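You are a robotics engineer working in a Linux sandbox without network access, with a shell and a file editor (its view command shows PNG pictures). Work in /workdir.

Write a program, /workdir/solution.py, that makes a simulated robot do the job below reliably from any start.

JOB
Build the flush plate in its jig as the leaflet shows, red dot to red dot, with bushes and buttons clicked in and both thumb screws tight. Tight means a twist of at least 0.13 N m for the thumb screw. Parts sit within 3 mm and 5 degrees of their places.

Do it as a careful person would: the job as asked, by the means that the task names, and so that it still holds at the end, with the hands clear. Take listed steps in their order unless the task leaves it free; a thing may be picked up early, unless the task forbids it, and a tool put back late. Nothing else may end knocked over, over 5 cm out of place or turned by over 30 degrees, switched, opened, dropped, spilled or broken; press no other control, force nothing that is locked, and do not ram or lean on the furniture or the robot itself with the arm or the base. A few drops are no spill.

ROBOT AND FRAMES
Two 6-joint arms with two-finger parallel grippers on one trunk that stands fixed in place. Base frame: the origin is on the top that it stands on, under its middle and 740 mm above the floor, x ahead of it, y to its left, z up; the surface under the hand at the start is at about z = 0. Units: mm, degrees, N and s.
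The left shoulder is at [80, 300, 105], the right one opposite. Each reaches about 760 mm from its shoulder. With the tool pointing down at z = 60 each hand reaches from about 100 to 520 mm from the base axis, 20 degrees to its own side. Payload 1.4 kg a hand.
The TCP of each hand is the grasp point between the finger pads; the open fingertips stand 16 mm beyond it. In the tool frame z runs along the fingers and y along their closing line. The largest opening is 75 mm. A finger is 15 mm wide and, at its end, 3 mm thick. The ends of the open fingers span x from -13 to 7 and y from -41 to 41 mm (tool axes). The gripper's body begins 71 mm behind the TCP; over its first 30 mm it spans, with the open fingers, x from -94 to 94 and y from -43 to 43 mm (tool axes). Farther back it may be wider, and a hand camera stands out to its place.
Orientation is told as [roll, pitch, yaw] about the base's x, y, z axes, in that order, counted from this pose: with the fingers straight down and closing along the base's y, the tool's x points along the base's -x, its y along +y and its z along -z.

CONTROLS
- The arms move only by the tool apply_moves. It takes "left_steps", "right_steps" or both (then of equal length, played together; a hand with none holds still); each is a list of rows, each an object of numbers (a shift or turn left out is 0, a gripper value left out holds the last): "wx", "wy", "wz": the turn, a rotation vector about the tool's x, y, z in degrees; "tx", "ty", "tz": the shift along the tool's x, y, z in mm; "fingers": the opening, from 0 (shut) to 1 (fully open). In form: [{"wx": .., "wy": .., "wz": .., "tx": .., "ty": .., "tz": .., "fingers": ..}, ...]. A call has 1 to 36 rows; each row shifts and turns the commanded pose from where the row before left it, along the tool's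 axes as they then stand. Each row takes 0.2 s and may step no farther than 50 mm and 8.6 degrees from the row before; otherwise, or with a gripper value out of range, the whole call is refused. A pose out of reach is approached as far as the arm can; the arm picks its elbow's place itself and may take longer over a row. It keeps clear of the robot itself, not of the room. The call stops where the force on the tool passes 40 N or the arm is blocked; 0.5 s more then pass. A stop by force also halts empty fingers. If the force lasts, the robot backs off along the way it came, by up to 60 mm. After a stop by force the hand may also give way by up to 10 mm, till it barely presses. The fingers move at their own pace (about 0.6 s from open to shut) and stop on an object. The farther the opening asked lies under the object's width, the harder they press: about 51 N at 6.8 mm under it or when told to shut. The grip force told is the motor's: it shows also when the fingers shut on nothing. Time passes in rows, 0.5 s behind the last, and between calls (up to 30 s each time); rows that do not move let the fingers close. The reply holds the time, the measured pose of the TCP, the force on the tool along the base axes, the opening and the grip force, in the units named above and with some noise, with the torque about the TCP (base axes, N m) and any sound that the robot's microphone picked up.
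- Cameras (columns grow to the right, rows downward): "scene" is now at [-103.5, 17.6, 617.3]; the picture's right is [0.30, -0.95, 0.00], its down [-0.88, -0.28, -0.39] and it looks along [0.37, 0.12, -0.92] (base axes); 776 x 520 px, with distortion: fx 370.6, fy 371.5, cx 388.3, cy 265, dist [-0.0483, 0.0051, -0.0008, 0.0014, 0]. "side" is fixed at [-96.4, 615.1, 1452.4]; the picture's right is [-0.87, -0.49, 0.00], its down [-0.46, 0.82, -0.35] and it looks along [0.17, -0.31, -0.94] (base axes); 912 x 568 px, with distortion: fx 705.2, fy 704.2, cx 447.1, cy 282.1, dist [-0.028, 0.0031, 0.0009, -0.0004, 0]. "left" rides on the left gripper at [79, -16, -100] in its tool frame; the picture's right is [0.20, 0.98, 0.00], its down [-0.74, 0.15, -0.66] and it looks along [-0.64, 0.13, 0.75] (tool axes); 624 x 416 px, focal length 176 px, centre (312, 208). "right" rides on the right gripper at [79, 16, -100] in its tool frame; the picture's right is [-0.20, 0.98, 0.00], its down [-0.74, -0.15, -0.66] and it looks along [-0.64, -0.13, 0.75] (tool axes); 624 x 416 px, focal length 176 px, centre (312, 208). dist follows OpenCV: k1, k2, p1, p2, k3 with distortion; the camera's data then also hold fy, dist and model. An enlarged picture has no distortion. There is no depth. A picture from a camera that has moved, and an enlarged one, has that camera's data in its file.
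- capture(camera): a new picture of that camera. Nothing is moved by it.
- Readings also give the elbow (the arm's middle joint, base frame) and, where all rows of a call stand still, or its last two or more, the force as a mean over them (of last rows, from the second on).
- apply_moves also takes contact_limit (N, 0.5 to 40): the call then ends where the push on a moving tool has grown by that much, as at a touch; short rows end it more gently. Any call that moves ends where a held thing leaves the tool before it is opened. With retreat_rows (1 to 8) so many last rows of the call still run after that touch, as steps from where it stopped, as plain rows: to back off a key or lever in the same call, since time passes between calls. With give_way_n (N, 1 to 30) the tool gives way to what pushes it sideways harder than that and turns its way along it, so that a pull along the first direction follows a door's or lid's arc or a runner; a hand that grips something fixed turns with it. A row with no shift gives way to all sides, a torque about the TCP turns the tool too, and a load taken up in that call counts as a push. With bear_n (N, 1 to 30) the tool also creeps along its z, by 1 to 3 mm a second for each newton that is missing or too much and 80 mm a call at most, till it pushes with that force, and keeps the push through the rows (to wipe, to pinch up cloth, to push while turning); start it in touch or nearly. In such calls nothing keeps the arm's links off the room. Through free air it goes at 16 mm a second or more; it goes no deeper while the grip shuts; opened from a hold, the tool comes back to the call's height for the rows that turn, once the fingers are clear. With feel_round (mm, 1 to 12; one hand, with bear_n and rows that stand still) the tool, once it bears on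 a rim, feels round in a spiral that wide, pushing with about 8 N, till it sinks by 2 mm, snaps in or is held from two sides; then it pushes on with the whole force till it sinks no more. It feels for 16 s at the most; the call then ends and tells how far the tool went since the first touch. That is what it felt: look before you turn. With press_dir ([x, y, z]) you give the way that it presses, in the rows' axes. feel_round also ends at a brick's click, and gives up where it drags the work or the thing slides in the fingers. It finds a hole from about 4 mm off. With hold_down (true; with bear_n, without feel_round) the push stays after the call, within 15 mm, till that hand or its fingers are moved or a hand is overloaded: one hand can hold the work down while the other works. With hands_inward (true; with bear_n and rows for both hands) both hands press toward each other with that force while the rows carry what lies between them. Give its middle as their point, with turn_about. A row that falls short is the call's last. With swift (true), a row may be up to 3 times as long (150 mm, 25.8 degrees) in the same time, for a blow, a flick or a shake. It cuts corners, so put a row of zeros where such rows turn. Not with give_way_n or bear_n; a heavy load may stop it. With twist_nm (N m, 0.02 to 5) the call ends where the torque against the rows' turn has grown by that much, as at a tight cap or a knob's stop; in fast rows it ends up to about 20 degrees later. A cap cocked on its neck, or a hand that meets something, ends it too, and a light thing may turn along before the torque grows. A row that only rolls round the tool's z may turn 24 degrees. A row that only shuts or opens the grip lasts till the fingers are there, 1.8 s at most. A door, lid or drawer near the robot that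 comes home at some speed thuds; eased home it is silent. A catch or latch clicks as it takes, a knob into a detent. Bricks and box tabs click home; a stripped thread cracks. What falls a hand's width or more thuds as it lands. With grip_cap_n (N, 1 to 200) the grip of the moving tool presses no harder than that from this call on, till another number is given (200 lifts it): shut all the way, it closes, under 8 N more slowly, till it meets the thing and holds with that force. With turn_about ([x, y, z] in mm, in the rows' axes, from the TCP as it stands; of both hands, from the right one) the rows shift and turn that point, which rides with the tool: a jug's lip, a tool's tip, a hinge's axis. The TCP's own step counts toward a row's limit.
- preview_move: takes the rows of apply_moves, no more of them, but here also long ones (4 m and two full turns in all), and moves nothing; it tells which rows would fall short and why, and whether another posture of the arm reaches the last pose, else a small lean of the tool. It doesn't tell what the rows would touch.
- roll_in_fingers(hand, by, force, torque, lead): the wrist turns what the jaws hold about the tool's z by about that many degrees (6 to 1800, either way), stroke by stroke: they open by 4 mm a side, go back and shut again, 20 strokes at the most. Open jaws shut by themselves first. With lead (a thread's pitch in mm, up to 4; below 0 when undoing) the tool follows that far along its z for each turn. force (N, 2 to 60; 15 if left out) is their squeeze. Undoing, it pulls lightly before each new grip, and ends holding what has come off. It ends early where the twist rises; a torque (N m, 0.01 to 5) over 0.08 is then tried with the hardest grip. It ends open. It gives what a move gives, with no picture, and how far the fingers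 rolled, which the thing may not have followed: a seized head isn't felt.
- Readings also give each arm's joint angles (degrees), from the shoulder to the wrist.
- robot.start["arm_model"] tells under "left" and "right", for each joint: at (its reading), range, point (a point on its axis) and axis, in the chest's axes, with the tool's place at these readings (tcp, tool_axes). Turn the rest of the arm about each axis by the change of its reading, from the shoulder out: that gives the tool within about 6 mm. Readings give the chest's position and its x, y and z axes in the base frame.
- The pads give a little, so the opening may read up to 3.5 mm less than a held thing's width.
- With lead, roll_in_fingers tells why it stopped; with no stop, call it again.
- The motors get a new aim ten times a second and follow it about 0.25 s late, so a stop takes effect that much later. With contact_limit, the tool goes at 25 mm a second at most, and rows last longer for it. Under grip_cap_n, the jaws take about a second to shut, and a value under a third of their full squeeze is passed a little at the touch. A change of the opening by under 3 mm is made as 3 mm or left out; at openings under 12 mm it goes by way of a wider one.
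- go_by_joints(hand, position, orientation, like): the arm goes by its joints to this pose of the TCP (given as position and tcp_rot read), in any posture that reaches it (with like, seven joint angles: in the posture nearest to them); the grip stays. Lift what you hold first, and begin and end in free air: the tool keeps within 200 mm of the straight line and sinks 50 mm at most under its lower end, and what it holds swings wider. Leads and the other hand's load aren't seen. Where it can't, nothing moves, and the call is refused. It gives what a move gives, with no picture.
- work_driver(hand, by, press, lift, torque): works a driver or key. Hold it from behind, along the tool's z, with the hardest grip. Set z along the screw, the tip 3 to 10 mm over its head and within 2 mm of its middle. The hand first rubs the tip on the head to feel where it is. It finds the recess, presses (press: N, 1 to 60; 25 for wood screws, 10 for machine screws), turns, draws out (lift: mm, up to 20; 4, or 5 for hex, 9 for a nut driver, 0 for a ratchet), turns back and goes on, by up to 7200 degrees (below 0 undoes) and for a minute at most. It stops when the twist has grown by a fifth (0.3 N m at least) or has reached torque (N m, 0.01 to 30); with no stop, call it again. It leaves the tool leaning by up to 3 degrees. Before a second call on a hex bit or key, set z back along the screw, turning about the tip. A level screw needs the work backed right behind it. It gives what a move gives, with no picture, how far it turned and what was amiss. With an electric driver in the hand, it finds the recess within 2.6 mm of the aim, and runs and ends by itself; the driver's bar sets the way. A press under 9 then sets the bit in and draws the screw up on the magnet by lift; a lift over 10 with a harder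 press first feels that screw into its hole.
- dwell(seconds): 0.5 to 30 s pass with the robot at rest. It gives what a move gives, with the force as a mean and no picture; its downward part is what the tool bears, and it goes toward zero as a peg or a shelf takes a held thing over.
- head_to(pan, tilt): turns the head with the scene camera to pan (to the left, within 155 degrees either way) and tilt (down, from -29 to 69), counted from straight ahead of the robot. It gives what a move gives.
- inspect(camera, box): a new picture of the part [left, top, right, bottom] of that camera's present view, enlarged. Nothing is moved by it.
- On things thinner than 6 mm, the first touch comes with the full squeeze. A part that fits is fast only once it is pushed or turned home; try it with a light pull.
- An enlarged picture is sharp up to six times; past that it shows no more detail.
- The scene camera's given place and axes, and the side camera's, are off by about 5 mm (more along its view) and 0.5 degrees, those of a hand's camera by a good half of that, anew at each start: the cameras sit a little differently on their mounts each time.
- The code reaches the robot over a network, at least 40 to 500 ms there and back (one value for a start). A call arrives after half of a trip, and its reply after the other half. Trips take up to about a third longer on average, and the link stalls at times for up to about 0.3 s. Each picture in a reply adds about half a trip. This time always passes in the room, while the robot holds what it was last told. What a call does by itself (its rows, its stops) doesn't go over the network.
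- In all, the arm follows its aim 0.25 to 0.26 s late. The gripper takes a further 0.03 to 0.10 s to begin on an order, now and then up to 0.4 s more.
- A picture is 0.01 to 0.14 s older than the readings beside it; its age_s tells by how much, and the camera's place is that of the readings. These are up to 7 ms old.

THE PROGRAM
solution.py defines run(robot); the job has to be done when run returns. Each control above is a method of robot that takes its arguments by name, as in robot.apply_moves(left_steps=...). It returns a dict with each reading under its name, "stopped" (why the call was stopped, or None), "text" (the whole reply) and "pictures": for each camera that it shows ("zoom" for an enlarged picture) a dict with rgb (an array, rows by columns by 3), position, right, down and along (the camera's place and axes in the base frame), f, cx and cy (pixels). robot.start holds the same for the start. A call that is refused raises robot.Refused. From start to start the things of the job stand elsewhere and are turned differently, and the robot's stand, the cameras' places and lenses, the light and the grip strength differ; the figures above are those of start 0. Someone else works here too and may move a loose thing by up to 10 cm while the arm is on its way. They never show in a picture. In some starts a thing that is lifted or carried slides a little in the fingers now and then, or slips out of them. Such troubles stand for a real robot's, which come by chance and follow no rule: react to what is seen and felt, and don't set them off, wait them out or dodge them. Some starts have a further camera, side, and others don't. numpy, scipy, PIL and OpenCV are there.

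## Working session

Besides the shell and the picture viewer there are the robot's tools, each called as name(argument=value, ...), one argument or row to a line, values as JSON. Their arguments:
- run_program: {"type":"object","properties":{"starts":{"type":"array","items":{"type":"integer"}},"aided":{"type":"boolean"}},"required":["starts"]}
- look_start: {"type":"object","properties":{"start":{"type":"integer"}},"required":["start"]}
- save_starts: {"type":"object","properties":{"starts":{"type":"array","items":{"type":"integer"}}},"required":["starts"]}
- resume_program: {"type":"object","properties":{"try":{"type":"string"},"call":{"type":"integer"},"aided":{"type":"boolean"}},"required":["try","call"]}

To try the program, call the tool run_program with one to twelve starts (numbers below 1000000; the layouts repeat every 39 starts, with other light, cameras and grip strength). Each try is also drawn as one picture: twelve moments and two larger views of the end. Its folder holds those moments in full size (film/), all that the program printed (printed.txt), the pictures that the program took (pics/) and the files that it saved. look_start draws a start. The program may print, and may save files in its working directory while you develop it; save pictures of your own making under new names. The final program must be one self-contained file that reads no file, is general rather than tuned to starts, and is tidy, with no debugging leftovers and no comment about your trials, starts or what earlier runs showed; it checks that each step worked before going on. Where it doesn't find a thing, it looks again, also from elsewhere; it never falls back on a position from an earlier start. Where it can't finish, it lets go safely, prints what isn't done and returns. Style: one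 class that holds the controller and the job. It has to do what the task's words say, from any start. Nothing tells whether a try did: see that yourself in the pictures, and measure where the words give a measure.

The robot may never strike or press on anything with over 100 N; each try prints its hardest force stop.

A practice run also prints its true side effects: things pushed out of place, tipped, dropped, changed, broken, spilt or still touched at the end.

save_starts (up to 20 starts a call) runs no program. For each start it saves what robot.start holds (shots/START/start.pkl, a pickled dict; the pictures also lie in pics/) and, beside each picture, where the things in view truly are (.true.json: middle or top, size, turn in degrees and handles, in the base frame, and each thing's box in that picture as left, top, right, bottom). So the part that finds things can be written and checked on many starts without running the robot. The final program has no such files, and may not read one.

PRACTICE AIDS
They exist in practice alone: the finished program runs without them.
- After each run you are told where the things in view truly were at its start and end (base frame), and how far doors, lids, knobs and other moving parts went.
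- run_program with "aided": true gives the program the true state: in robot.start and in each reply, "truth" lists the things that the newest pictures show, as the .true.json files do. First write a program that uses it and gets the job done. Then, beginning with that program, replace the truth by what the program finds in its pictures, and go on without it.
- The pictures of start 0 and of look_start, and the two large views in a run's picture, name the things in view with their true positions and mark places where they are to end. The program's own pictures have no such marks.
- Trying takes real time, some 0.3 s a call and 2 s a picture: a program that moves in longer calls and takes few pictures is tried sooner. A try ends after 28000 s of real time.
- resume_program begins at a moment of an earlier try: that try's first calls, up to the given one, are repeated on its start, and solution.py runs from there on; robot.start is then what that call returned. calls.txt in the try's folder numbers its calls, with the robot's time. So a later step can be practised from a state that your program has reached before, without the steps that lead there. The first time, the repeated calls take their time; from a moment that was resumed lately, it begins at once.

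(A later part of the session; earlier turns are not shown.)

```bash
cd /workdir && sed -n 418,500p src/g_job.py; cat src/d_vision.py
```

```text
        """Frees the hands after a setback, and looks round them for what has been lost."""
        for hand in HANDS:
            thing = self.held(hand)
            if thing:
                self.grip(hand, 0)
                if self.opening(hand) < max(thing.width - 5, 1.5):
                    thing.T = thing.hand = thing = None
            if not thing and self.reply[hand + "_grip_force"] > 3:
                self.grip(hand, self.opening(hand) + 12)
            if thing or np.abs(self.joints(hand) - self.rest[hand]).max() > 8:
                self.bear(hand, 0)
                with suppress(RuntimeError):
                    self.withdraw(hand, np.clip(150 - self.tool(hand)[Z, 3], 1, 20))
                if thing:
                    self.sight(hand, thing)
                    self.put_down(hand)
                self.grip(hand, FULL_OPENING)
                self.search(self.take_bearings(hand))

    def undone(self):
        """What is still to be done, in the leaflet's order: a description, a method and its arguments."""
        jobs = [] if self.surveyed else [("find the things", self.survey)]
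        for stage in self.stages:
            empty = [step for step in stage if step.thing is None]
            if stage[0].name in ("plate", "large button") and len(empty) == len(stage) and not self.reviewed:
                jobs.append(("look over the inner parts", self.review))
            jobs += [(f"put in a {step.name}", self.fit, step) for step in empty]
            jobs += [(f"click in a {step.name}", self.click, step) for step in stage
                     if step.name in CLICKS and not step.fast]
            jobs += [("tighten a screw", self.tighten, step) for step in stage
                     if step.name == "screw" and not step.fast]
        return jobs

    def work(self):
        """Works through the leaflet. Repeated setbacks renew the calibration; a job that keeps failing ends it."""
        setbacks, shaken = [], False
        while (jobs := self.undone()) and setbacks.count(jobs[0][0]) < 15:
            task, method, *arguments = jobs[0]
            try:
                if shaken:
                    self.recover()
                    for hand in HANDS if len(setbacks) % 4 == 0 else ():
                        self.forget_arm(hand)
                shaken = False
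                method(*arguments)
            except Exception as trouble:
                self.note(task, trouble)
                setbacks.append(task)
                shaken = True
        self.finish()

    @staticmethod
    def note(task, trouble):
        print(f"Setback while trying to {task}: {trouble}")

    def finish(self):
        """Lets go, brings the hands clear and tells how far the job has got."""
        for action, *arguments in [(self.recover,)] * any(map(self.held, HANDS)) + [(self.park, h) for h in HANDS]:
            try:
                action(*arguments)
            except Exception as trouble:
                self.note("clear the hands", trouble)
        jobs = [job[0] for job in self.undone()]
        print("Not done: " + ", ".join(jobs) if jobs else "The flush plate is built.")


def run(robot):
    Builder(robot).work()
# Pictures

# Typical logarithms of red over green and of blue over green.
COLOURS = dict(table=(-0.3, -0.13), grey=(-0.01, -0.03), wood=(0.17, -0.38), orange=(0.68, -0.78),
               red=(1.1, 0.0), blue=(-0.55, 0.45), green=(-0.72, -0.52))


def chroma_of(rgb):
    level = np.log(cv2.GaussianBlur(rgb.astype(np.float32), (0, 0), 0.8) + 8)
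    return level[..., ::2] - level[..., 1:2]


def colour_cast(rgb):
    """How a camera tints its pictures, judged by the table."""
    off = (chroma_of(rgb) - COLOURS["table"]).reshape(-1, 2)
    cast = np.zeros(2)
    for _ in range(3):
        near = off[norm(off - cast, axis=1) < 0.13]
        cast = np.median(near, axis=0) if len(near) > 2000 else cast
    return cast


def view_of(picture, camera, cast):
    """A picture with its lens, its given pose, its tones for edges and its colour classes."""
    u, _, vt = np.linalg.svd(np.c_[picture["right"], picture["down"], picture["along"]])
    rgb = picture["rgb"]
    mix = np.array([(0.3, 0.45, 0.25), (1.2, -1.2, 0), (0.5, 0.5, -1)], np.float32)
    hues = (np.array(list(COLOURS.values())) + cast).astype(np.float32)
    return SimpleNamespace(
        camera=camera, given=pose(picture["position"], u @ vt), size=np.array(rgb.shape[1::-1]),
        focus=np.array([picture["f"], picture.get("fy", picture["f"])]),
        centre=np.array([picture["cx"], picture["cy"]]) - 0.5, radial=picture.get("dist", (0, 0))[:2],
        tone=cv2.GaussianBlur(rgb.astype(np.float32), (0, 0), 0.6) @ mix.T,
        classes=(chroma_of(rgb) @ hues.T - (hues * hues).sum(1) / 2).argmax(2))


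def coloured(view, colour):
    return view.classes == list(COLOURS).index(colour)


def project(view, points):
    """Pixel coordinates of points in the base frame."""
    local = (points - view.eye[:3, 3]) @ view.eye[:3, :3]
    ray = np.clip(local[..., :2] / np.maximum(local[..., 2:], 1e-3), -20, 20)
    square = np.minimum((ray * ray).sum(-1, keepdims=True), 4)
    return view.centre + view.focus * ray * (1 + view.radial[0] * square + view.radial[1] * square ** 2)


def sample(image, pixels):
    pixels = pixels.astype(np.float32)
    return cv2.remap(np.asarray(image, np.float32), pixels[..., 0], pixels[..., 1], cv2.INTER_LINEAR)


def fill(image, points, value, margin=0):
    """Paints the convex hull of points (in pixels), widened by the margin."""
    outline = cv2.convexHull(np.round(points * 16).astype(np.int32))
    cv2.fillConvexPoly(image, outline, value, cv2.LINE_8, 4)
    if margin:
        cv2.polylines(image, [outline], True, value, round(2 * margin), cv2.LINE_8, 4)


def paint(mask, view, solid, margin):
    """Marks the pixels that show a solid, of which a part may lie behind the camera."""
    depth = (solid - view.eye[:3, 3]) @ view.eye[:3, Z] - 15
    front, behind = solid[depth > 0], solid[depth <= 0]
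    share = depth[depth > 0, None] / (depth[depth > 0, None] - depth[depth <= 0])
    cut = front[:, None] + share[..., None] * (behind - front[:, None])
    if len(front):
        fill(mask, project(view, np.vstack([front, *cut])), 1, margin)


def level_grid(xs, ys, z):
    return np.stack(np.broadcast_arrays(xs[None], ys[:, None], z), -1).astype(float)


def visible_edges(view, model, T, blockers):
    edges = model.edges
    eye = (inv(T) @ view.eye)[:3, 3]
    one, other = (((eye - edges[:, :3]) * edges[:, n:n + 3]).sum(1) > 0 for n in (6, 9))
    pixels = project(view, carry(T, edges[:, :3]))
    inside = ((pixels > 5) & (pixels < view.size - 6)).all(1)
    edges = edges[((one != other) | (one & (edges[:, 12] > 0))) & inside]
    edges = edges[~hidden(edges[:, :3], eye, model.hulls)]
    return edges[~hidden(carry(T, edges[:, :3]), view.eye[:3, 3], blockers)]


def edge_slopes(view, edges, T):
    """Each edge's pixel, its normal there, and how far a twist of the model moves it."""
    points = carry(T, edges[:, :3])
    pixels = project(view, points)
    along = project(view, points + 0.1 * edges[:, 3:6] @ T[:3, :3].T) - pixels
    across = along[:, ::-1] * (1, -1) / (norm(along, axis=1)[:, None] + 1e-9)
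    slope = 100 * ((project(view, points + 0.01 * T[:3, :3].T[:, None]) - pixels) * across).sum(2).T
    return pixels, across, np.c_[slope, np.radians(np.cross(edges[:, :3], slope))]


def edge_peaks(view, pixels, across, span):
    """The strength (0 to 1) and exact offset of the picture's edges along each normal."""
    line = pixels[:, None] + np.arange(-span - 2, span + 3)[:, None] * across[:, None]
    line = np.clip(line, 1.5, view.size - 2.5)
    strips = [sample(view.tone, line + n * across[:, None, ::-1] * (1, -1)) for n in (-1.5, 0, 1.5)]
    tone = sum(strips) / 3
    aslant = norm(strips[2] - strips[0], axis=2)[:, 1:-1] / 3
    step = np.maximum(norm(tone[:, 2:] - tone[:, :-2], axis=2) / 2 - 0.7 * aslant, 0)
    before, here, after = step[:, :-2], step[:, 1:-1], step[:, 2:]
    peak = (here > before) & (here >= after)
    offset = np.where(peak, (before - after) / np.minimum(2 * (before + after) - 4 * here, -1e-9), 0)
    contrast = (here / (tone[:, 2:-2, 0] + 12)) ** 2
    return peak * contrast / (contrast + 0.025 ** 2), np.arange(-span, span + 1) + offset


def search_edges(view, edges, T, basis, reach):
    """Tries random twists, ever finer, for the one that puts most edges on the picture's."""
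    random = np.random.default_rng(0)
    edges = edges[random.permutation(len(edges))[:400]]
    pixels, across, slopes = edge_slopes(view, edges, T)
    slopes = slopes @ basis.T
    bounds = np.eye(6) + (basis / reach) @ (basis / reach).T
    scatter = cholesky(inv(bounds))
    spread = np.sqrt(((slopes @ scatter) ** 2).sum(1).mean())
    span, blur = int(np.clip(3.5 * spread, 6, 110)), max(1.0, spread / 4)
    strength = edge_peaks(view, pixels, across, span)[0]
    weight = edges[:, 13] / edges[:, 13].sum()
    tries = np.vstack([np.zeros(6), random.normal(size=(1500, 6)) @ scatter.T])
    while True:
        soft = np.minimum(gaussian_filter1d(strength, blur, mode="constant") * blur * 2.5, 1)
        at = np.clip(np.rint(tries @ slopes.T).astype(int) + span, 0, 2 * span)
        score = soft[np.arange(len(edges)), at] @ weight - 0.004 * (tries @ bounds * tries).sum(1)
        best = tries[np.argsort(-score)[:12]]
        if blur <= 1:
            return best[0]
        scatter = cholesky(inv(slopes.T @ slopes * 6 / len(slopes) / blur ** 2 + 4 * bounds))
        tries = np.vstack([best, np.repeat(best, 50, 0) + random.normal(size=(600, 6)) @ scatter.T])
        blur = max(1.0, blur * 0.75)


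def fit_edges(view, model, start, doubt, blockers, reach):
    """Fits a model to a picture, from a pose whose twist has the covariance doubt.

    The twist found (x) and its covariance are in units of the rows of basis;
    support is the share of the visible edges that the picture bears out.
    """
    basis = cholesky(doubt).T
    fit = SimpleNamespace(T=start, basis=basis, x=np.zeros(6), covariance=np.eye(6), support=0.0, seen=0.0)
    edges = visible_edges(view, model, start, blockers)
    if len(edges) < 12:
        return fit
    swivel = min(np.degrees(reach / model.radius), 12)
    x = search_edges(view, edges, start, basis, np.repeat([reach, swivel], 3))
    edges = visible_edges(view, model, start @ from_twist(x @ basis), blockers)
    if len(edges) < 12:
        return fit
    for width in (3.0, 2.0, 1.4, 1.0):
        pixels, across, slopes = edge_slopes(view, edges, start @ from_twist(x @ basis))
        slopes = slopes @ basis.T
        strength, offsets = edge_peaks(view, pixels, across, 7)
        change = np.zeros(6)
        for _ in range(4):
            likely = strength * np.exp(-0.5 * ((offsets - (slopes @ change)[:, None]) / width) ** 2)
            miss = offsets[np.arange(len(edges)), likely.argmax(1)]
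            weight = likely.max(1) * edges[:, 13]
            gain = slopes.T * weight * min(1, 60 / len(edges)) / (0.6 * width) ** 2
            information = gain @ slopes + np.eye(6)
            change = np.linalg.solve(information, gain @ miss - x)
        x = x + change
    fit.T, fit.x, fit.covariance = start @ from_twist(x @ basis), x, inv(information)
    fit.support = weight.sum() / edges[:, 13].sum()
    fit.seen = edges[:, 13].sum() / max(visible_edges(view, model, fit.T, ())[:, 13].sum(), 1)
    return fit


def match_outline(view, evidence, kind, rests, around):
    """Slides the model's outline over the evidence (+1 for, -1 against), seen from above.

    Each rest is a pose at the origin; the best few are given, shifted to where
    they fit, with their scores (1 at most).
    """
    model = kind.model
    cell = max(0.7, model.radius / 36)
    half, slide = int(1.7 * model.radius / cell) + 6, int((0.8 * model.radius + 8) / cell) + 1
    steps = np.arange(-half - slide, half + slide + 1) * cell
    patch = sample(evidence, project(view, level_grid(around[0] + steps, around[1] + steps, around[2])))
    ray = view.eye[:3, 3] - around
    rim = cv2.getStructuringElement(cv2.MORPH_ELLIPSE, (9, 9))
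    found = []

    def shadow(corners):
        return (corners[:, :2] - np.outer(corners[:, Z] - around[Z], ray[:2] / ray[Z])) / cell + half

    for rest in rests:
        inside = np.zeros((2 * half + 1,) * 2, np.uint8)
        for solid in model.solids:
            fill(inside, shadow(carry(rest, solid)), 1)
        outside = cv2.dilate(inside, rim) - inside
        if kind.mirror is not None and rest[Z, Z] < 0.5 and rest[:3, Z] @ ray > 0:
            fill(inside, shadow(carry(rest, kind.mirror)), 0)
        template = (inside / inside.sum() - outside / outside.sum()) / 2
        _, score, _, at = cv2.minMaxLoc(cv2.matchTemplate(patch, template.astype(np.float32), cv2.TM_CCORR))
        found.append((score, shift(*(around[:2] + (np.array(at) - slide) * cell)) @ rest))
    found.sort(key=lambda entry: -entry[0])
    attitudes = {round(T[Z, Z]): (score, T) for score, T in found[:2:-1]}
    return [(score, T) for score, T in found[:3] + list(attitudes.values()) if score > max(0.2, found[0][0] - 0.15)]
```

```bash
cd /workdir && cat src/a_head.py; cat src/c_parts.py
```

```text
"""Builds the flush plate in its jig with a two-armed robot.

Every part has a solid model. The models are fitted to the edges in the
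pictures, and one Kalman filter keeps the poses of the parts together with the
errors of the arms and the cameras. Grasps and paths are planned against a
height map of what has been found. Lengths are in mm, angles in degrees, and a
pose is a 4 x 4 matrix.
"""
from contextlib import suppress
from functools import cache
from itertools import product
from types import SimpleNamespace

import cv2
import numpy as np
from numpy.linalg import cholesky, inv, norm
from scipy.ndimage import gaussian_filter1d
from scipy.spatial import ConvexHull
from scipy.spatial.transform import Rotation

X, Y, Z = 0, 1, 2


# Poses

def about(axis, degrees):
    """The pose (or poses) turned about one axis."""
    angle = np.radians(np.asarray(degrees, float))
    i, j = (axis + 1) % 3, (axis + 2) % 3
    T = np.tile(np.eye(4), angle.shape + (1, 1))
    T[..., i, i] = T[..., j, j] = np.cos(angle)
    T[..., j, i], T[..., i, j] = np.sin(angle), -np.sin(angle)
    return T


def shift(x=0.0, y=0.0, z=0.0):
    """The pose (or poses) shifted without a turn."""
    offset = np.stack(np.broadcast_arrays(x, y, z), -1)
    T = np.tile(np.eye(4), offset.shape[:-1] + (1, 1))
    T[..., :3, 3] = offset
    return T


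def pose(position, rotation):
    T = shift(*position)
    T[:3, :3] = rotation
    return T


def from_twist(twist):
    """The pose of a twist: a shift followed by a rotation vector."""
    return pose(twist[:3], Rotation.from_rotvec(twist[3:], degrees=True).as_matrix())


def to_twist(T):
    return np.r_[T[:3, 3], Rotation.from_matrix(T[:3, :3]).as_rotvec(degrees=True)]


def adjoint(T):
    """Carries a small twist from the frame T into the frame that T is given in."""
    R = T[:3, :3]
    return np.block([[R, np.radians(np.cross(T[:3, 3], R.T).T)], [np.zeros((3, 3)), R]])


def carry(T, points):
    """The points (n x 3) under the pose or poses T."""
    return np.asarray(points, float) @ np.swapaxes(T[..., :3, :3], -1, -2) + T[..., None, :3, 3]


def from_segment(points, start, end):
    """Distances of points from the line segment between start and end."""
    line = end - start
    share = np.clip(((points - start) * line).sum(-1) / (line * line).sum(-1), 0, 1)
    return norm(points - start - share[..., None] * line, axis=-1)


# Solid models: unions of convex solids, each given by its corners

def box(x0, x1, y0, y1, z0, z1):
    return np.array(list(product((x0, x1), (y0, y1), (z0, z1))), float)


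def lathe(profile, x=0.0, y=0.0, sides=24):
    """A round solid about a vertical axis, from (radius, height) pairs."""
    angle = np.arange(sides) * 2 * np.pi / sides
    ring = np.c_[np.cos(angle), np.sin(angle), 0 * angle] * 2 / (1 + np.cos(np.pi / sides))
    return np.vstack([radius * ring + (x, y, z) for radius, z in profile])


def capsule(start, end, radius):
    corners = np.array([c for c in product((-1, 0, 1), repeat=3) if any(c)])
    ball = radius * corners / norm(corners, axis=1)[:, None]
    return np.vstack([ball + start, ball + end])


def planes_of(solid):
    planes = ConvexHull(solid).equations
    return planes[np.unique(np.round(planes, 3) + 0.0, axis=0, return_index=True)[1]]


def model_of(solids, rings=(), step=4.0):
    """Samples the edges of the solids and of level circles (x, y, z, radius).

    An edge sample holds its point, its direction, the normals of its two
    faces, whether it is sharp, and its weight.
    """
    rows = []
    for solid in solids:
        hull = ConvexHull(solid)
        for i, k in product(range(len(hull.neighbors)), range(3)):
            j = hull.neighbors[i, k]
            one, other = hull.equations[[i, j], :3]
            if j > i and one @ other < 0.9999:
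                a, b = solid[np.delete(hull.simplices[i], k)]
                length = norm(b - a)
                count = max(1, round(length / step))
                tail = np.r_[(b - a) / length, one, other, one @ other < 0.85, min(1, length / step)]
                rows += [np.r_[a + (b - a) * (n + 0.5) / count, tail] for n in range(count)]
    edges = np.array(rows)
    hulls = [planes_of(solid) for solid in solids]
    for hull, (one, other) in product(hulls, ((6, 9), (9, 6))):
        probe = edges[:, :3] + 0.2 * edges[:, one:one + 3] - 0.1 * edges[:, other:other + 3]
        edges = edges[(probe @ hull[:, :3].T + hull[:, 3]).max(1) > 0]
    rows = list(edges)
    for x, y, z, radius in rings:
        for a in np.linspace(0, 2 * np.pi, max(12, round(2 * np.pi * radius / step)), endpoint=False):
            c, s = np.cos(a), np.sin(a)
            rows.append(np.r_[x + radius * c, y + radius * s, z, -s, c, 0, 0, 0, 1, 0, 0, 1, 1, 1])
    corners = np.vstack(solids)
    middle, inner = (corners.min(0) + corners.max(0)) / 2, np.maximum(np.ptp(corners, axis=0) / 2 - 6, 0)
    girth = middle + inner * [(x, y, 0) for x in np.linspace(-1, 1, 2 + int(inner[X] / 20)) for y in (-1, 0, 1)]
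    return SimpleNamespace(solids=solids, hulls=hulls, edges=np.array(rows), corners=corners, girth=girth,
                           middle=middle, radius=norm(corners - middle, axis=1).max(), rings=rings)


def hidden(points, eye, hulls):
    """Which points lie behind one of the hulls, as seen from the eye."""
    result = np.zeros(len(points), bool)
    for hull in hulls:
        near = points @ hull[:, :3].T + hull[:, 3] + 0.15
        far = hull[:, :3] @ eye + hull[:, 3] + 0.15
        if (far < 0).all():
            continue
        with np.errstate(divide="ignore", invalid="ignore"):
            crossing = near / (near - far)
        enter = np.where((near > 0) & (far <= 0), crossing, 0).max(1)
        leave = np.where((near <= 0) & (far > 0), crossing, 1).min(1)
        result |= (enter < leave) & ~((near > 0) & (far > 0)).any(1)
    return result


# The parts. In the frame's axes x runs from the large compartment, by the red dot, to the small one.

JIG_TOP, RACK_TOP, FLOOR, PLATE_TOP = 18.0, 30.0, 4.0, 14.0
PEGS = list(product((-14, 40), (-18, 18)))
RACK_PEGS = [(x, 24) for x in (-100, -60, -20, 20)]


def jig_model():
    solids = [box(-160, 160, -80, 80, 0, JIG_TOP)]
    stop = [(out, JIG_TOP + up) for out, up in ((0, 0), (0, 7), (4, 11), (12, 11), (12, 0))]
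    for a, b in product((-1, 1), repeat=2):
        solids.append(np.array([(100 * a + d, b * (50.6 + out), z) for d in (-12, 12) for out, z in stop]))
        solids.append(np.array([(a * (130.6 + out), 30 * b + d, z) for d in (-9, 9) for out, z in stop]))
    return model_of(solids, [(62, 0, JIG_TOP, 9), (-62, 0, JIG_TOP, 9), (-60, -66, JIG_TOP, 5.4)])


def rack_model():
    holes = [(-100 + 40 * n, -24, RACK_TOP, 6.6 if n < 2 else 3.7) for n in range(6)]
    pegs = [lathe([(4.3, RACK_TOP), (4.3, RACK_TOP + 11), (2.2, RACK_TOP + 15)], x, y, 12) for x, y in RACK_PEGS]
    model = model_of([box(-125, 125, -48, 48, 0, RACK_TOP)] + pegs, holes, 3)
    model.edges = model.edges[model.edges[:, Z] <= RACK_TOP]
    return model


def frame_model():
    solids = [box(-130, 130, -50, 50, 0, FLOOR), box(13.5, 20.5, -46, 46, 0, 22)]
    solids += [lathe([(4.3, 0), (4.3, 15), (2.2, 19)], x, y, 16) for x, y in PEGS]
    rings = [(-60, -34, FLOOR, 5)]
    for a in (-1, 1):
        solids += [box(-130, 130, 46 * a, 50 * a, 0, 22), box(126 * a, 130 * a, -46, 46, 0, 22),
                   box(94.6 * a, 98.6 * a, -26, 26, 0, 22), lathe([(8, 0), (8, 22)], 114 * a)]
        rings += [(62 * a, 0, FLOOR, 6.5), (114 * a, 0, 22, 3.2)]
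        for b in (-1, 1):
            solids.append(box(78 * a, 92 * a, 7 * b, 12 * b, 0, 25))
            prong = ((3, 25), (3, 30), (5.7, 33), (7, 33), (7, 25))
            solids += [np.array([(85 * a + c * out, b * y, z) for y in (7, 12) for out, z in prong]) for c in (-1, 1)]
    return model_of(solids, rings, 3)


def plate_model():
    solids = [box(-135, -98, -30, 30, 6, 14), box(12, 22, -30, 30, 6, 14), box(98, 135, -30, 30, 6, 14)]
    for a in (-1, 1):
        solids += [box(-135, 135, 30 * a, 51 * a, 6, 14), box(-135, 135, 51 * a, 55 * a, 0, 14),
                   box(131 * a, 135 * a, -51, 51, 0, 14)]
    return model_of(solids, [(114, 0, 14, 3.7), (-114, 0, 14, 3.7)])


def grasps_of(points, headings, width, tilts, depths, cost=0.0):
    """Tool poses in a part's frame that pinch it at a point, so far above the finger tips.

    The tool closes level, across the heading, and tilts about its closing line.
    """
    grasps = []
    for point, heading, tilt, depth, side in product(points, headings, tilts, depths, (0.5, 3.0)):
        T = shift(*point) @ about(Z, heading) @ DOWN @ about(Y, tilt) @ shift(-side, 0, depth - FINGER_TIP)
        grasps.append(SimpleNamespace(T=T, width=width, cost=cost + 0.2 * (max(depths) - depth) + 0.1 * side))
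    return grasps


def pierces(points, model):
    return any(((points @ hull[:, :3].T + hull[:, 3]).max(1) < 0).any() for hull in model.hulls)


def set_down(model, T):
    """The pose T, shifted so that the model stands on the origin."""
    return shift(*-carry(T, [model.middle])[0, :2], -carry(T, model.corners)[:, Z].min()) @ T


def kind_of(model, colour, rests, grasps=(), spins=1, entry=0, early=0, squeeze=30, support=0.45, merit=0.66,
            hangs=False, leans=(), dot=None, mirror=None):
    """A kind of part.

    rests: the ways it can lie on a level surface; spins: its symmetry about z;
    entry: how far it goes straight down into its place; early: how far above
    its place it may be let go; squeeze: the grip in N; support: the share of
    its edges that a picture of it shows at least; merit: how well a picture
    has to fit it to be recognised; hangs: whether it can hang by its head in a
    hole or on an edge; leans: the tilts at which it may lean on an edge; dot: where its
    red dot is; mirror: its top face, if that mirrors the table when it lies.
    """
    grasps = [g for g in grasps if not pierces(carry(g.T @ shift(z=1.5), finger_points(g.width + 1.5)), model)]
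    rests, leans = [set_down(model, T) for T in rests], [set_down(model, about(Y, tilt)) for tilt in leans]
    return SimpleNamespace(model=model, colour=colour, rests=rests, spins=about(Z, np.arange(0, 360, 360 / spins)),
                           grasps=np.array([g.T for g in grasps]), widths=np.array([g.width for g in grasps]),
                           costs=np.array([g.cost for g in grasps]), entry=entry, early=early, squeeze=squeeze,
                           support=support, merit=merit, hangs=hangs, leans=leans, dot=dot, mirror=mirror,
                           bulky=model.radius > 100)


def all_kinds():
    up, over, lying = np.eye(4), about(Y, 180), about(Y, 90)
    some, any_tilt = np.arange(-45, 46, 7.5), np.arange(-180, 180, 7.5)
    across, along = (0, 180), (90, 270)
    bush = model_of([lathe([(8.96, 0.05), (8.96, 9.93)]), lathe([(4.6, -8), (6, -5), (6, 0)])], [(0, 0, 8.5, 3.5)], 1.5)
    bush.hulls[0] = planes_of(lathe([(9, 0), (9, 8.5)]))
    rod = model_of([lathe([(6.92, 0.1), (6.92, 8.85)]), lathe([(1.4, -26), (3, -23), (3, 0)], sides=16)], step=1.5)
    screw = model_of([lathe([(11.1, 0), (11.1, 10.4), (10.7, 11.3), (9.9, 12)]),
                      lathe([(1.4, -18), (3, -16), (3, 0)], sides=16)], step=1.5)
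    spring = model_of([lathe([(5.8, 0), (6.3, 1.2), (6.3, 29.4)])], [(0, 0, 29.6, 5)], 1.5)
    pins = carry(about(X, 90), lathe([(2.3, -12), (2.3, 12)], sides=16))
    rocker = model_of([box(-33.1, 4.7, -5.9, 5.9, -4.42, 4.4), pins], step=1.5)
    kinds = {
        "jig": kind_of(jig_model(), "wood", [up], dot=(-60, -66, JIG_TOP)),
        "rack": kind_of(rack_model(), "wood", [up]),
        "frame": kind_of(frame_model(), "grey", [up],
                         grasps_of([(17, 0, 16)], along, 7, some, (7,))
                         + grasps_of([(-3, -48, 16), (-3, 48, 16)], across, 4, some, (6,), 3),
                         entry=12, squeeze=60, dot=(-60, -34, FLOOR)),
        "plate": kind_of(plate_model(), "grey", [up],
                         grasps_of([(17, 0, 10)], along, 10, some, (5,))
                         + grasps_of(product((-35, 0, 17), (-42.5, 42.5), (9,)), across, 25, some, (5,), 3),
                         entry=14, squeeze=60),
        "bush": kind_of(bush, "grey", [up, over, lying, about(Y, 64)],
                        grasps_of([(0, 0, 7.5)], (0,), 18, any_tilt, (3, 4)),
                        spins=24, entry=8, squeeze=60, hangs=True),
        "rocker": kind_of(rocker, "orange", [up],
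                          grasps_of([(-21, 0, 2.5), (-26, 0, 2.5)], across, 12, some, (2, 3.5, 5))
                          + grasps_of([(-14.2, 0, 2.5)], along, 38, some, (2, 3.5, 5), 2), entry=8, merit=0.55),
        "spring": kind_of(spring, "grey", [up, lying], grasps_of([(0, 0, 26)], (0,), 14, any_tilt, (3.5, 5)),
                          spins=24, entry=15, early=5, squeeze=20, support=0.35),
        "screw": kind_of(screw, "grey", [lying, over],
                         grasps_of([(0, 0, 6)], (0,), 22, any_tilt, (3.5, 5.5))
                         + grasps_of([(0, 0, -9), (0, 0, -12)], (0,), 6, any_tilt, (3.5,), 1.5),
                         spins=24, entry=12, early=4, support=0.35, merit=0.53, hangs=True, leans=(35, 55),
                         mirror=lathe([(10, 12)])),
    }
    for colour in ("blue", "green"):
        kinds[colour + " rod"] = kind_of(
            rod, colour, [about(Y, 80), over],
            grasps_of([(0, 0, 4.5)], (0,), 14, any_tilt, (2.5, 3.5, 5))
            + grasps_of([(0, 0, -9)], (0,), 6, any_tilt, (2, 3.5), 1.5),
            spins=24, entry=26, early=12, merit=0.55, hangs=True, leans=(35, 55))
    for size, half in (("large", 54.1), ("small", 37.1)):
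        kinds[size + " button"] = kind_of(
            model_of([box(-half, half, -29.1, 29.1, 0.2, 15.7)], step=3), "grey", [up],
            grasps_of([(0, 0, 13)], (0,), 59, some, (3, 4.5)),
            spins=2, entry=11.5, early=2, squeeze=40, support=0.56)
    return kinds


def rests_of(rests, kind, step=10):
    """These poses of a part at the origin, turned in steps of so many degrees."""
    poses = []
    for rest in rests:
        period = 360 / len(kind.spins) if abs(rest[Z, Z]) > 0.9 else 360
        poses += list(about(Z, np.arange(0, period if period > 90 else 1, step)) @ rest)
    return poses


def resting(kind, sideways=50.0, turn=30.0):
    """The doubt of a part's pose on a level surface."""
    tilt = np.degrees(0.4 / kind.model.radius)
    return sideways, sideways, 0.3, tilt, tilt, turn


def first_doubt(kind, T):
    """The doubt of a part that has just been found at T, where it may be leaning on something."""
    return (50, 50, 1.5, 10, 10, 30) if 0.4 < T[Z, Z] < 0.95 else resting(kind)


KINDS = all_kinds()
# Kinds that look alike from afar are told apart together, the big ones first.
BIG = (("jig", "rack"), ("frame", "plate", "large button", "small button"))
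SMALL = (("rocker",), ("blue rod",), ("green rod",), ("bush", "screw", "spring"))
# The leaflet's stages: in each, the parts, what they go into, and their places there.
LEAFLET = ([("frame", "jig", shift(z=JIG_TOP))],
           [("bush", "frame", shift(x, 0, FLOOR)) for x in (-62, 62)],
           [("blue rod", "frame", shift(-62, 0, FLOOR + 10)), ("green rod", "frame", shift(62, 0, FLOOR + 10))],
           [("rocker", "frame", about(Z, turn) @ shift(85, 0, 27.5)) for turn in (180, 0)],
           [("spring", "frame", shift(x, y, FLOOR)) for x, y in PEGS],
           [("plate", "frame", shift(z=16))],
           [("screw", "plate", shift(x, 0, PLATE_TOP + 6)) for x in (-114, 114)],
           [("large button", "plate", shift(-43, 0, 7)), ("small button", "plate", shift(60, 0, 7))])
# The parts that click home: the height of their top, and how far apart the fingers press on it.
CLICKS = {"bush": (10, 8), "large button": (16, 30), "small button": (16, 30)}

# The maps of the room, seen from above.
CELL = 5
ROOM_X, ROOM_Y = np.arange(-500, 1100, CELL), np.arange(-1300, 1300, CELL)
CORNER = np.array([ROOM_X[0], ROOM_Y[0]])


def read_map(grid, points, cell=1):
    """The values of a map of the room under the points."""
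    at = np.rint(np.nan_to_num(points[..., :2] - CORNER) / cell).astype(int)
    return grid[np.clip(at[..., Y], 0, grid.shape[0] - 1), np.clip(at[..., X], 0, grid.shape[1] - 1)]


def disc(diameter):
    return cv2.getStructuringElement(cv2.MORPH_ELLIPSE, (diameter // CELL | 1,) * 2)


# Standard deviations of twists, and of the angles of the six joints.
SLACK = (0.3, 0.3, 0.35, 0.5, 0.5, 0.5)
ARM_DOUBTS = dict(mount=(2.5, 2.5, 2.5, 0.25, 0.25, 0.25), root=(1.5, 1.5, 2.5, 0.4, 0.9, 0.1),
                  offset=(0.7, 0.7, 0.7, 3.0, 2.2, 2.7), slack=SLACK)
HEAD_DOUBT = (4, 4, 6, 0.5, 0.5, 0.5)
PICTURE_NOISE = (0.12, 0.12, 0.12, 0.05, 0.05, 0.05)
IN_HAND = (0.7, 0.3, 0.7, 1.2, 1.5, 1.2)
SLIDE = (0.3, 0.3, 0.3, 0.5, 0.5, 0.5)
SLIP = (3, 0.3, 3, 1, 4, 1)
NUDGE = (2, 2, 0, 0, 0, 0.7)
PLAY = (0.4, 0.4, 0, 0, 0, 0.15)
DEPTH_DOUBT = 0.015
# The costs of laying a part down on the way, and of doing so where that is not known to help.
DETOUR, DEAD_END = 2.5, 15
LEAFLET_LEAN = 0.42
TWIST = 0.16
HOVER = 55
PECKS = ((0, 0), (2, 0), (-2, 0), (0, 1.5), (0, -1.5), (4, 0), (-4, 0), (2.5, 2), (-2.5, -2), (2.5, -2), (-2.5, 2))
PARKING = (62, 5)
# Pushing with the edges of both fingers or with the back of one: the opening, the tool's rolls,
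# the share of the thing's height that the finger tips keep over the floor, and a cost.
PUSHERS = ((8, (0, 180), 0, 0), (0, (90, 270), 0, 0.5), (0, (90, 270), 0.6, 1.5))
FOLDED = np.array([0, -35, 120, 70, 0, 0], float)
```

```bash
cd /workdir && cat dev/replay.py; cat tmp/w/r376.py; cat dev/head.txt; ls dev; cat dev/hooks.py | head -220
```

```text
import sys; sys.path.insert(0,'/workdir/dev')
from hooks import *
import glob
def records(run):
    F=open(f'/workdir/runs/{run}/rec.pkl','rb'); out=[]
    while True:
        try: e=pickle.load(F)
        except Exception: return out
        if e[0]!='follow': out.append(e)
def pictures(run,first=0):
    """call number -> (reply, picture, camera)"""
    R=records(run); files=[f for f in sorted(glob.glob(f'/workdir/runs/{run}/pics/*.png'),key=lambda f:int(f.split('/')[-1].split('_')[0])) if '/000_' not in f]
    out={}; reply=None; k=0
    for n,(name,kw,r) in enumerate(R,first+1):
        if 'left_position' in r and name not in('capture','inspect'): reply=r
        if name in('capture','inspect'):
            p=list(r['pictures'].values())[0]
            for j in range(k,min(k+3,len(files))):
                js=json.load(open(files[j][:-4]+'.json'))
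                if abs(js['f']-p['f'])<.2 and abs(js['cx']-p['cx'])<.2 and norm(np.array(js['position'])-p['position'])<.3:
                    out[n]=(reply,files[j],kw['camera'],p); k=j+1; break
    return out
def dumps(run): return {int(f.split('/c')[-1][:-4]):f for f in sorted(glob.glob(f'/workdir/runs/{run}/c[0-9]*.pkl'),key=lambda f:int(f.split('/c')[-1][:-4]))}
def view_at(b,P,n):
    reply,f,cam,p=P[n]; b.reply=reply; p=dict(p); p['rgb']=cv2.imread(f)[:,:,::-1].copy()
    v=M.view_of(p,cam,b.casts[cam]); v.n=n
    for h in HANDS: b.forget_slack(h)
    v.eye=b.eye(v); return v
import sys; sys.path.insert(0,'/workdir/dev')
from replay import *
def load(run='050_start376',d='c451.pkl'):
    b=blank(25); restore(b,f'/workdir/runs/{run}/{d}'); return b
def setpic(b,f,hand='left'):
    p=load_pic(f); v=M.view_of(p,hand,b.casts[hand])
    T=v.given@inv(b.brackets[hand]); e=Rotation.from_matrix((T@inv(DOWN))[:3,:3]).as_euler('xyz',degrees=True)
    b.reply=dict(b.reply); b.reply[hand+'_position']=T[:3,3]; b.reply[hand+'_tcp_rot']=e; b.reply[hand+'_grip_width']=75.
    return p
class R:
    def __init__(s,b): s.b=b; s.q=[]
    def capture(s,camera): return dict(pictures={camera:s.q.pop(0)})
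    def inspect(s,camera,box): return dict(pictures={'zoom':s.q.pop(0)})
D='/workdir/runs/049_start376/pics/'
def show(b): log('   offset',b.offset['left'],'slack',b.slack['left'],'mount',to_twist(b.mount['left']),'root',to_twist(inv(ROOT['left'])@b.root['left']),'sd',np.sqrt(np.diag(b.P)[b.blocks['offset','left']]))
if __name__=='__main__':
    b=load(); r=b.robot=R(b); CUR[0]=b
    N['calls']=494; r.q=[setpic(b,D+'494_zoom.png')]; b.sight_fingers('left'); show(b)
    for n in (495,497,499):
        N['calls']=n; r.q=[setpic(b,D+f'{n}_left.png')]; b.take_bearings('left',20); show(b)
    N['calls']=501; r.q=[setpic(b,D+'501_left.png')]; b.take_bearings('left'); show(b)
    N['calls']=502; r.q=[setpic(b,D+'502_zoom.png')]; b.sight('left',b.plate,8); show(b)
    b2=load(d='crash.pkl'); log('later in 050'); show(b2)
import os; os.environ['OPENBLAS_NUM_THREADS']='1'; os.environ['OMP_NUM_THREADS']='1'
import sys; sys.path.insert(0,'/workdir/dev')
from hooks import *
__pycache__
ba.py
build.py
ed.py
err1.py
err2.py
ex.py
head.txt
hooks.py
lay.py
lg.sh
lint.py
mont.py
off.py
off2.py
off3.py
p1.py
p2.py
p3.py
p4.py
p5.py
ref.py
replay.py
t1.py
t10.py
t11.py
t2.py
t3.py
t4.py
t5.py
t6.py
t7.py
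t8.py
t9.py
truth.py
vis.py
import sys, os, pickle, time, traceback, functools, json
sys.path.insert(0,'/workdir/dev')
import build, types
M=types.ModuleType('main'); sys.modules['main']=M
SRC=build.source().replace('                if merit > kind.merit','                NOTE(merit,name,score,T[2,2])\n                if merit > kind.merit'); M.NOTE=lambda *a:N['merits'].append(a); open('main_src.py','w').write(SRC); exec(compile(SRC,os.path.abspath('main_src.py'),'exec'),M.__dict__)
from main import *
STEPS=[s for g in LEAFLET for s in g]
cv2.setNumThreads(1)
np.set_printoptions(precision=1,suppress=True,linewidth=200)
LOG=open('log.txt','w'); REC=open('rec.pkl','wb'); N=dict(calls=0,pic=0); CUR=[None]
def log(*a):
    b=CUR[0]; print(f"[{N['calls']:4d} {b.reply['clock'] if b else 0:6.1f}]",*a,file=LOG,flush=True)
class Spy:
    def __init__(s,robot): s._r=robot; s.start=robot.start; s.Refused=robot.Refused
    def __getattr__(s,k):
        f=getattr(s._r,k)
        def g(**kw):
            if N['calls']>N.get('limit',1900): raise KeyError('too many calls')
            N['calls']+=1; r=f(**kw)
            if 'truth' in r: N['truth']=r['truth']
            pickle.dump((k,kw,{a:({c:{x:y for x,y in p.items() if x!='rgb'} for c,p in v.items()} if a=='pictures' else v) for a,v in r.items() if a not in('text','arm_model')}),REC); REC.flush()
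            if k=='preview_move':
                if 'every row' not in r['text']: log('  PREVIEW',r['text'][:120])
            elif k not in('capture','inspect','head_to'):
                h=kw.get('hand') or('left' if 'left_steps' in kw else 'right')
                extra={a:b for a,b in r.items() if a not in s.start and a not in('truth',) and 'joints allow' not in a and 'mean force' not in a}
                opts={a:b for a,b in kw.items() if not a.endswith('_steps') and a not in('hand','press_dir')}
                rows=kw.get(h+'_steps',[])
                log(' ',k[:5],h[0],len(rows),opts or '',f"f={rows[0]['fingers']*75:.0f}" if rows and 'fingers' in rows[0] else '','->',np.array(r[h+'_position']),'F',np.array(r[h+'_force']),'w',r[h+'_grip_width'],r[h+'_grip_force'],r['stopped'] or '',extra or '')
            return r
        return g
_view_of=M.view_of
def view_of2(pic,cam,cast):
    v=_view_of(pic,cam,cast); N['pic']+=1; v.n=N['calls']; v.im=pic['rgb'][:,:,::-1].copy(); return v
M.view_of=view_of2
def overlay(view,model,T,colour,blk=()):
    for u in project(view,carry(T,visible_edges(view,model,T,blk)[:,:3])): cv2.circle(view.im,tuple(np.round(u*16).astype(int)),14,colour,-1,cv2.LINE_AA,4)
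    os.makedirs('o',exist_ok=True); cv2.imwrite(f'o/{view.n:04d}.jpg',view.im,[1,92])
def short(T): 
    return f"{T[:3,3]} tilt {np.degrees(np.arccos(np.clip(T[2,2],-1,1))):.1f} yaw {np.degrees(np.arctan2(T[1,0],T[0,0])) if abs(T[2,2])>.7 else np.degrees(np.arctan2(T[1,2],T[0,2])):.1f}"
def wrap(name):
    def deco(post):
        f=getattr(Builder,name)
        @functools.wraps(f)
        def g(self,*a,**k): return post(f,self,*a,**k)
        setattr(Builder,name,g)
    return deco
@wrap('__init__')
def _(f,self,robot): CUR[0]=None; f(self,robot); CUR[0]=self
@wrap('match')
def _(f,self,view,thing,*a,**k):
    if not hasattr(thing,'hand'): thing.hand=None
    r=f(self,view,thing,*a,**k); N['fit']=r; N.setdefault('fits',[]).append(r); r.eye=view.eye.copy(); return r
@wrap('follow_slip')
def _(f,self,view,thing,steady):
    r=N['chosen']=f(self,view,thing,steady); slid=N['fit']; eye=view.eye[:3,3]
    aside=from_segment(carry(slid.T,[thing.kind.model.middle])[0],eye,2*self.middle(thing)-eye)
    if r is slid or slid.support>steady.support+.08: log('SLID' if r is slid else 'NOSLID',thing.name,f'{steady.support:.2f} chi {steady.x@steady.x:.0f} -> {slid.support:.2f} aside {aside:.1f}',slid.x@slid.basis)
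    return r
@wrap('forget_arm')
def _(f,self,hand):
    if CUR[0]: log('FORGET',hand)
    f(self,hand)
@wrap('calibrate')
def _(f,self,hand): log('CALIBRATE',hand); f(self,hand); log('CALIBRATED',hand)
@wrap('observe')
def _(f,self,view,thing,*a,**k):
    N['fits']=[]; N['chosen']=None; r=f(self,view,thing,*a,**k); fit=N['chosen'] or N['fits'][0]
    view.eye=fit.eye
    overlay(view,thing.kind.model,fit.T,(255,255,0) if r else (0,0,255),self.blockers(view,thing,fit.T)); view.eye=self.eye(view)
    log('see',view.camera[0],thing.name,'held' if thing.hand else '','OK' if r else 'NO',f'sup {fit.support:.2f} seen {fit.seen:.2f} chi {fit.x@fit.x:.1f} d',fit.x@fit.basis,short(self.where(thing)))
    return r
@wrap('recognise')
def _(f,self,view,hint,names):
    N['merits']=[]; r=f(self,view,hint,names); log('recognise',view.n,hint[:2],names[0],'->',r[0],short(r[1]) if r[0] else '',' '.join(f'{n}:{m:.2f}({a:.2f},{z:.0f})' for m,n,a,z in sorted(N['merits'])[::-1][:3])); os.makedirs('o',exist_ok=True); cv2.imwrite(f'o/{view.n:04d}.jpg',view.im,[1,92]); return r
@wrap('take')
def _(f,self,p):
    thing=p.thing; T=thing.T@p.grasp
    log('PLAN',thing.name,short(thing.T),p.hand,f'cost {p.cost:.1f} rise {p.rise:.0f} w {p.width} q',self.posture(p.hand,T).round(),'tilt',round(np.degrees(np.arccos(-T[2,2]))),'via '+short(p.stop[1]) if p.stop is not None else ''); return f(self,p)
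@wrap('shove')
def _(f,self,p):
    thing=p.thing; log('SHOVE',thing.name,short(thing.T),p.hand,f'cost {p.cost:.1f} q',self.posture(p.hand,p.start).round(),'tilt',round(np.degrees(np.arccos(-p.start[2,2]))),p.start[:3,3],'->',p.end[:3,3]); f(self,p); log('SHOVED',short(thing.T) if thing.T is not None else None)
def dump(b,name):
    d={k:v for k,v in b.__dict__.items() if k not in('robot','heights','reply','things','jig','rack','frame','plate','lenses','stages')}
    d['stages']=[[(st.thing.block if st.thing else None,st.fast) for st in g] for g in b.stages]
    d['things']=[{k:(v.block if k=='base' and v else v) for k,v in t.__dict__.items() if k!='kind'} for t in b.things]
    d['lenses']={c:SimpleNamespace(**{k:x for k,x in v.__dict__.items() if k not in('tone','classes','im')}) for c,v in b.lenses.items()}
    d['reply']={k:v for k,v in b.reply.items() if k not in('pictures','arm_model')}
    import gzip; pickle.dump(d,gzip.open(name,'wb',1))
def restore(b,name):
    import gzip; d=pickle.load(gzip.open(name))
    for t,e in zip(b.things,d.pop('things')):
        t.__dict__.update(e)
        if t.base is not None: t.base=b.things[t.base if isinstance(t.base,int) else t.base.block]
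    for g,e in zip(b.stages,d.pop('stages',[])):
        for st,(k,f) in zip(g,e): st.thing,st.fast=None if k is None else b.things[k],f
    if 'root' not in d:
        P=d.pop('P'); blocks=d.pop('blocks'); b.root=dict(ROOT)
        for k,u in blocks.items():
            for l,v in blocks.items(): b.P[b.blocks[k],b.blocks[l]]=P[u,v]
        for h in HANDS: r=b.blocks['root',h]; b.P[r]=0; b.P[:,r]=0; b.P[r,r]=np.eye(6)*1e-6
    b.__dict__.update(d)
def maps(b,name):
    b.map_heights(); h=b.heights[1][::5,::5]
    im=np.dstack([b.not_green*90+(b.room<1)*80,b.green*110+b.table*40,np.clip(h*5.,0,255)+(h>0)*60]).clip(0,255).astype(np.uint8)
    cv2.imwrite(name,im.transpose(1,0,2)[::-1,::-1])
def blank(start=0):
    st=pickle.load(open(f'/workdir/shots/{start}/start.pkl','rb'))
    return Builder(SimpleNamespace(start=st))
def load_pic(f):
    d=json.load(open(f[:-4]+'.json')); d['rgb']=cv2.imread(f)[:,:,::-1].copy(); return d
def resumed(robot,pkl):
    """Builder restored from a dump; the resumed robot.start supplies the readings."""
    st=pickle.load(open('/workdir/shots/0/start.pkl','rb'))
    spy=Spy(robot); real=spy.start; spy.start=st; b=Builder(spy); spy.start=real
    restore(b,'/workdir/runs/'+pkl)
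    if 'left_position' in real: b.reply=real
    N['calls']=b.__dict__.get('ncalls',0)
    return b
_dump=dump
def dump(b,name): b.ncalls=N['calls']; _dump(b,name); log('DUMP',name)
def rel(b,thing,base,place):
    T=inv(base.T@place)@b.where(thing); return f"{T[:3,3]} tilt {np.degrees(np.arccos(min(1,T[2,2]))):.1f} yaw {np.degrees(np.arctan2(T[1,0],T[0,0])):.1f}"
def guard(f):
    def run(robot):
        try: f(robot)
        except Exception as e: print(repr(e)[:100]); log('CRASH',traceback.format_exc()[-700:]); dump(CUR[0],'crash.pkl')
        print('cpu',round(time.process_time()),'calls',N['calls'])
    return run
@wrap('sink')
def _(f,self,hand,T,early):
    a=self.tool(hand)[:3,3]-T[:3,3]; r=f(self,hand,T,early); log('SINK',self.held(hand).name,r,'from',a,'to',self.tool(hand)[:3,3]-T[:3,3],'early',early); return r
@wrap('aim')
def _(f,self,hand,base,place):
    r=f(self,hand,base,place); t=self.held(hand)
    if 'truth' in N and base is not self.jig:
        L=N['truth'] if isinstance(N['truth'],list) else N['truth']['things']
        for u in L: N[u['name']]=np.array(u['centre'])
        u=min(L,key=lambda u:norm(u['centre']-self.middle(t))+100*(t.name.split()[-1] not in u['name']))
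        e=self.middle(t)-self.middle(base)-(u['centre']-N['back frame' if base is self.frame else 'face plate'])
        ray=self.middle(t)-(self.tool(hand)@self.brackets[hand])[:3,3]; ray/=norm(ray)
        log('TRUTH',t.name,hand[0],'est-true',e,f'deep {e@ray:.1f} side {norm(e-ray*(e@ray)):.1f}','tilt',u['tilt'],short(self.where(t)).split('tilt')[1][:5])
    return r
def note(task,trouble):
    log('SETBACK',task,':',trouble); N['setbacks']=N.get('setbacks',0)+1
    if N['setbacks']>N.get('most',14): raise KeyError('too many setbacks')
Builder.note=staticmethod(note)
def job(name):
    @wrap(name)
    def _(f,self,*a):
        log('STEP',name,a[0].name if a else ''); f(self,*a)
        log('DONE',name,*((a[0].name,a[0].fast,rel(self,a[0].thing,a[0].base,a[0].place)) if a else ('lost',[t.name for t in self.lost()])))
        dump(self,f"c{N['calls']}.pkl")
for name in('survey','fit','click','tighten','review'): job(name)
@wrap('sits')
def _(f,self,hand,step):
    r=f(self,hand,step)
    if not r: log('SITS',step.name,r,rel(self,step.thing,step.base,step.place))
    return r
def full(robot):
    b=Builder(Spy(robot)); b.work()
@wrap('follow')
def _(f,self,hand,waypoints,*a,**k):
    q0=self.joints(hand); l0=self.lead[hand].copy(); r=f(self,hand,waypoints,*a,**k)
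    pickle.dump(('follow',dict(hand=hand,q0=q0,l0=l0,goal=waypoints[-1],q1=self.joints(hand),l1=self.lead[hand].copy(),n=N['calls'],prev=waypoints[-2] if len(waypoints)>1 else q0),{}),REC); return r
NAMES={'back frame':'frame','face plate':'plate','blue push rod':'blue rod','green push rod':'green rod','guide bush':'bush','thumb screw':'screw'}
def survey_only(robot):
    b=Builder(Spy(robot)); b.survey(); dump(b,'survey.pkl'); print('lost',[t.name for t in b.lost()])
```

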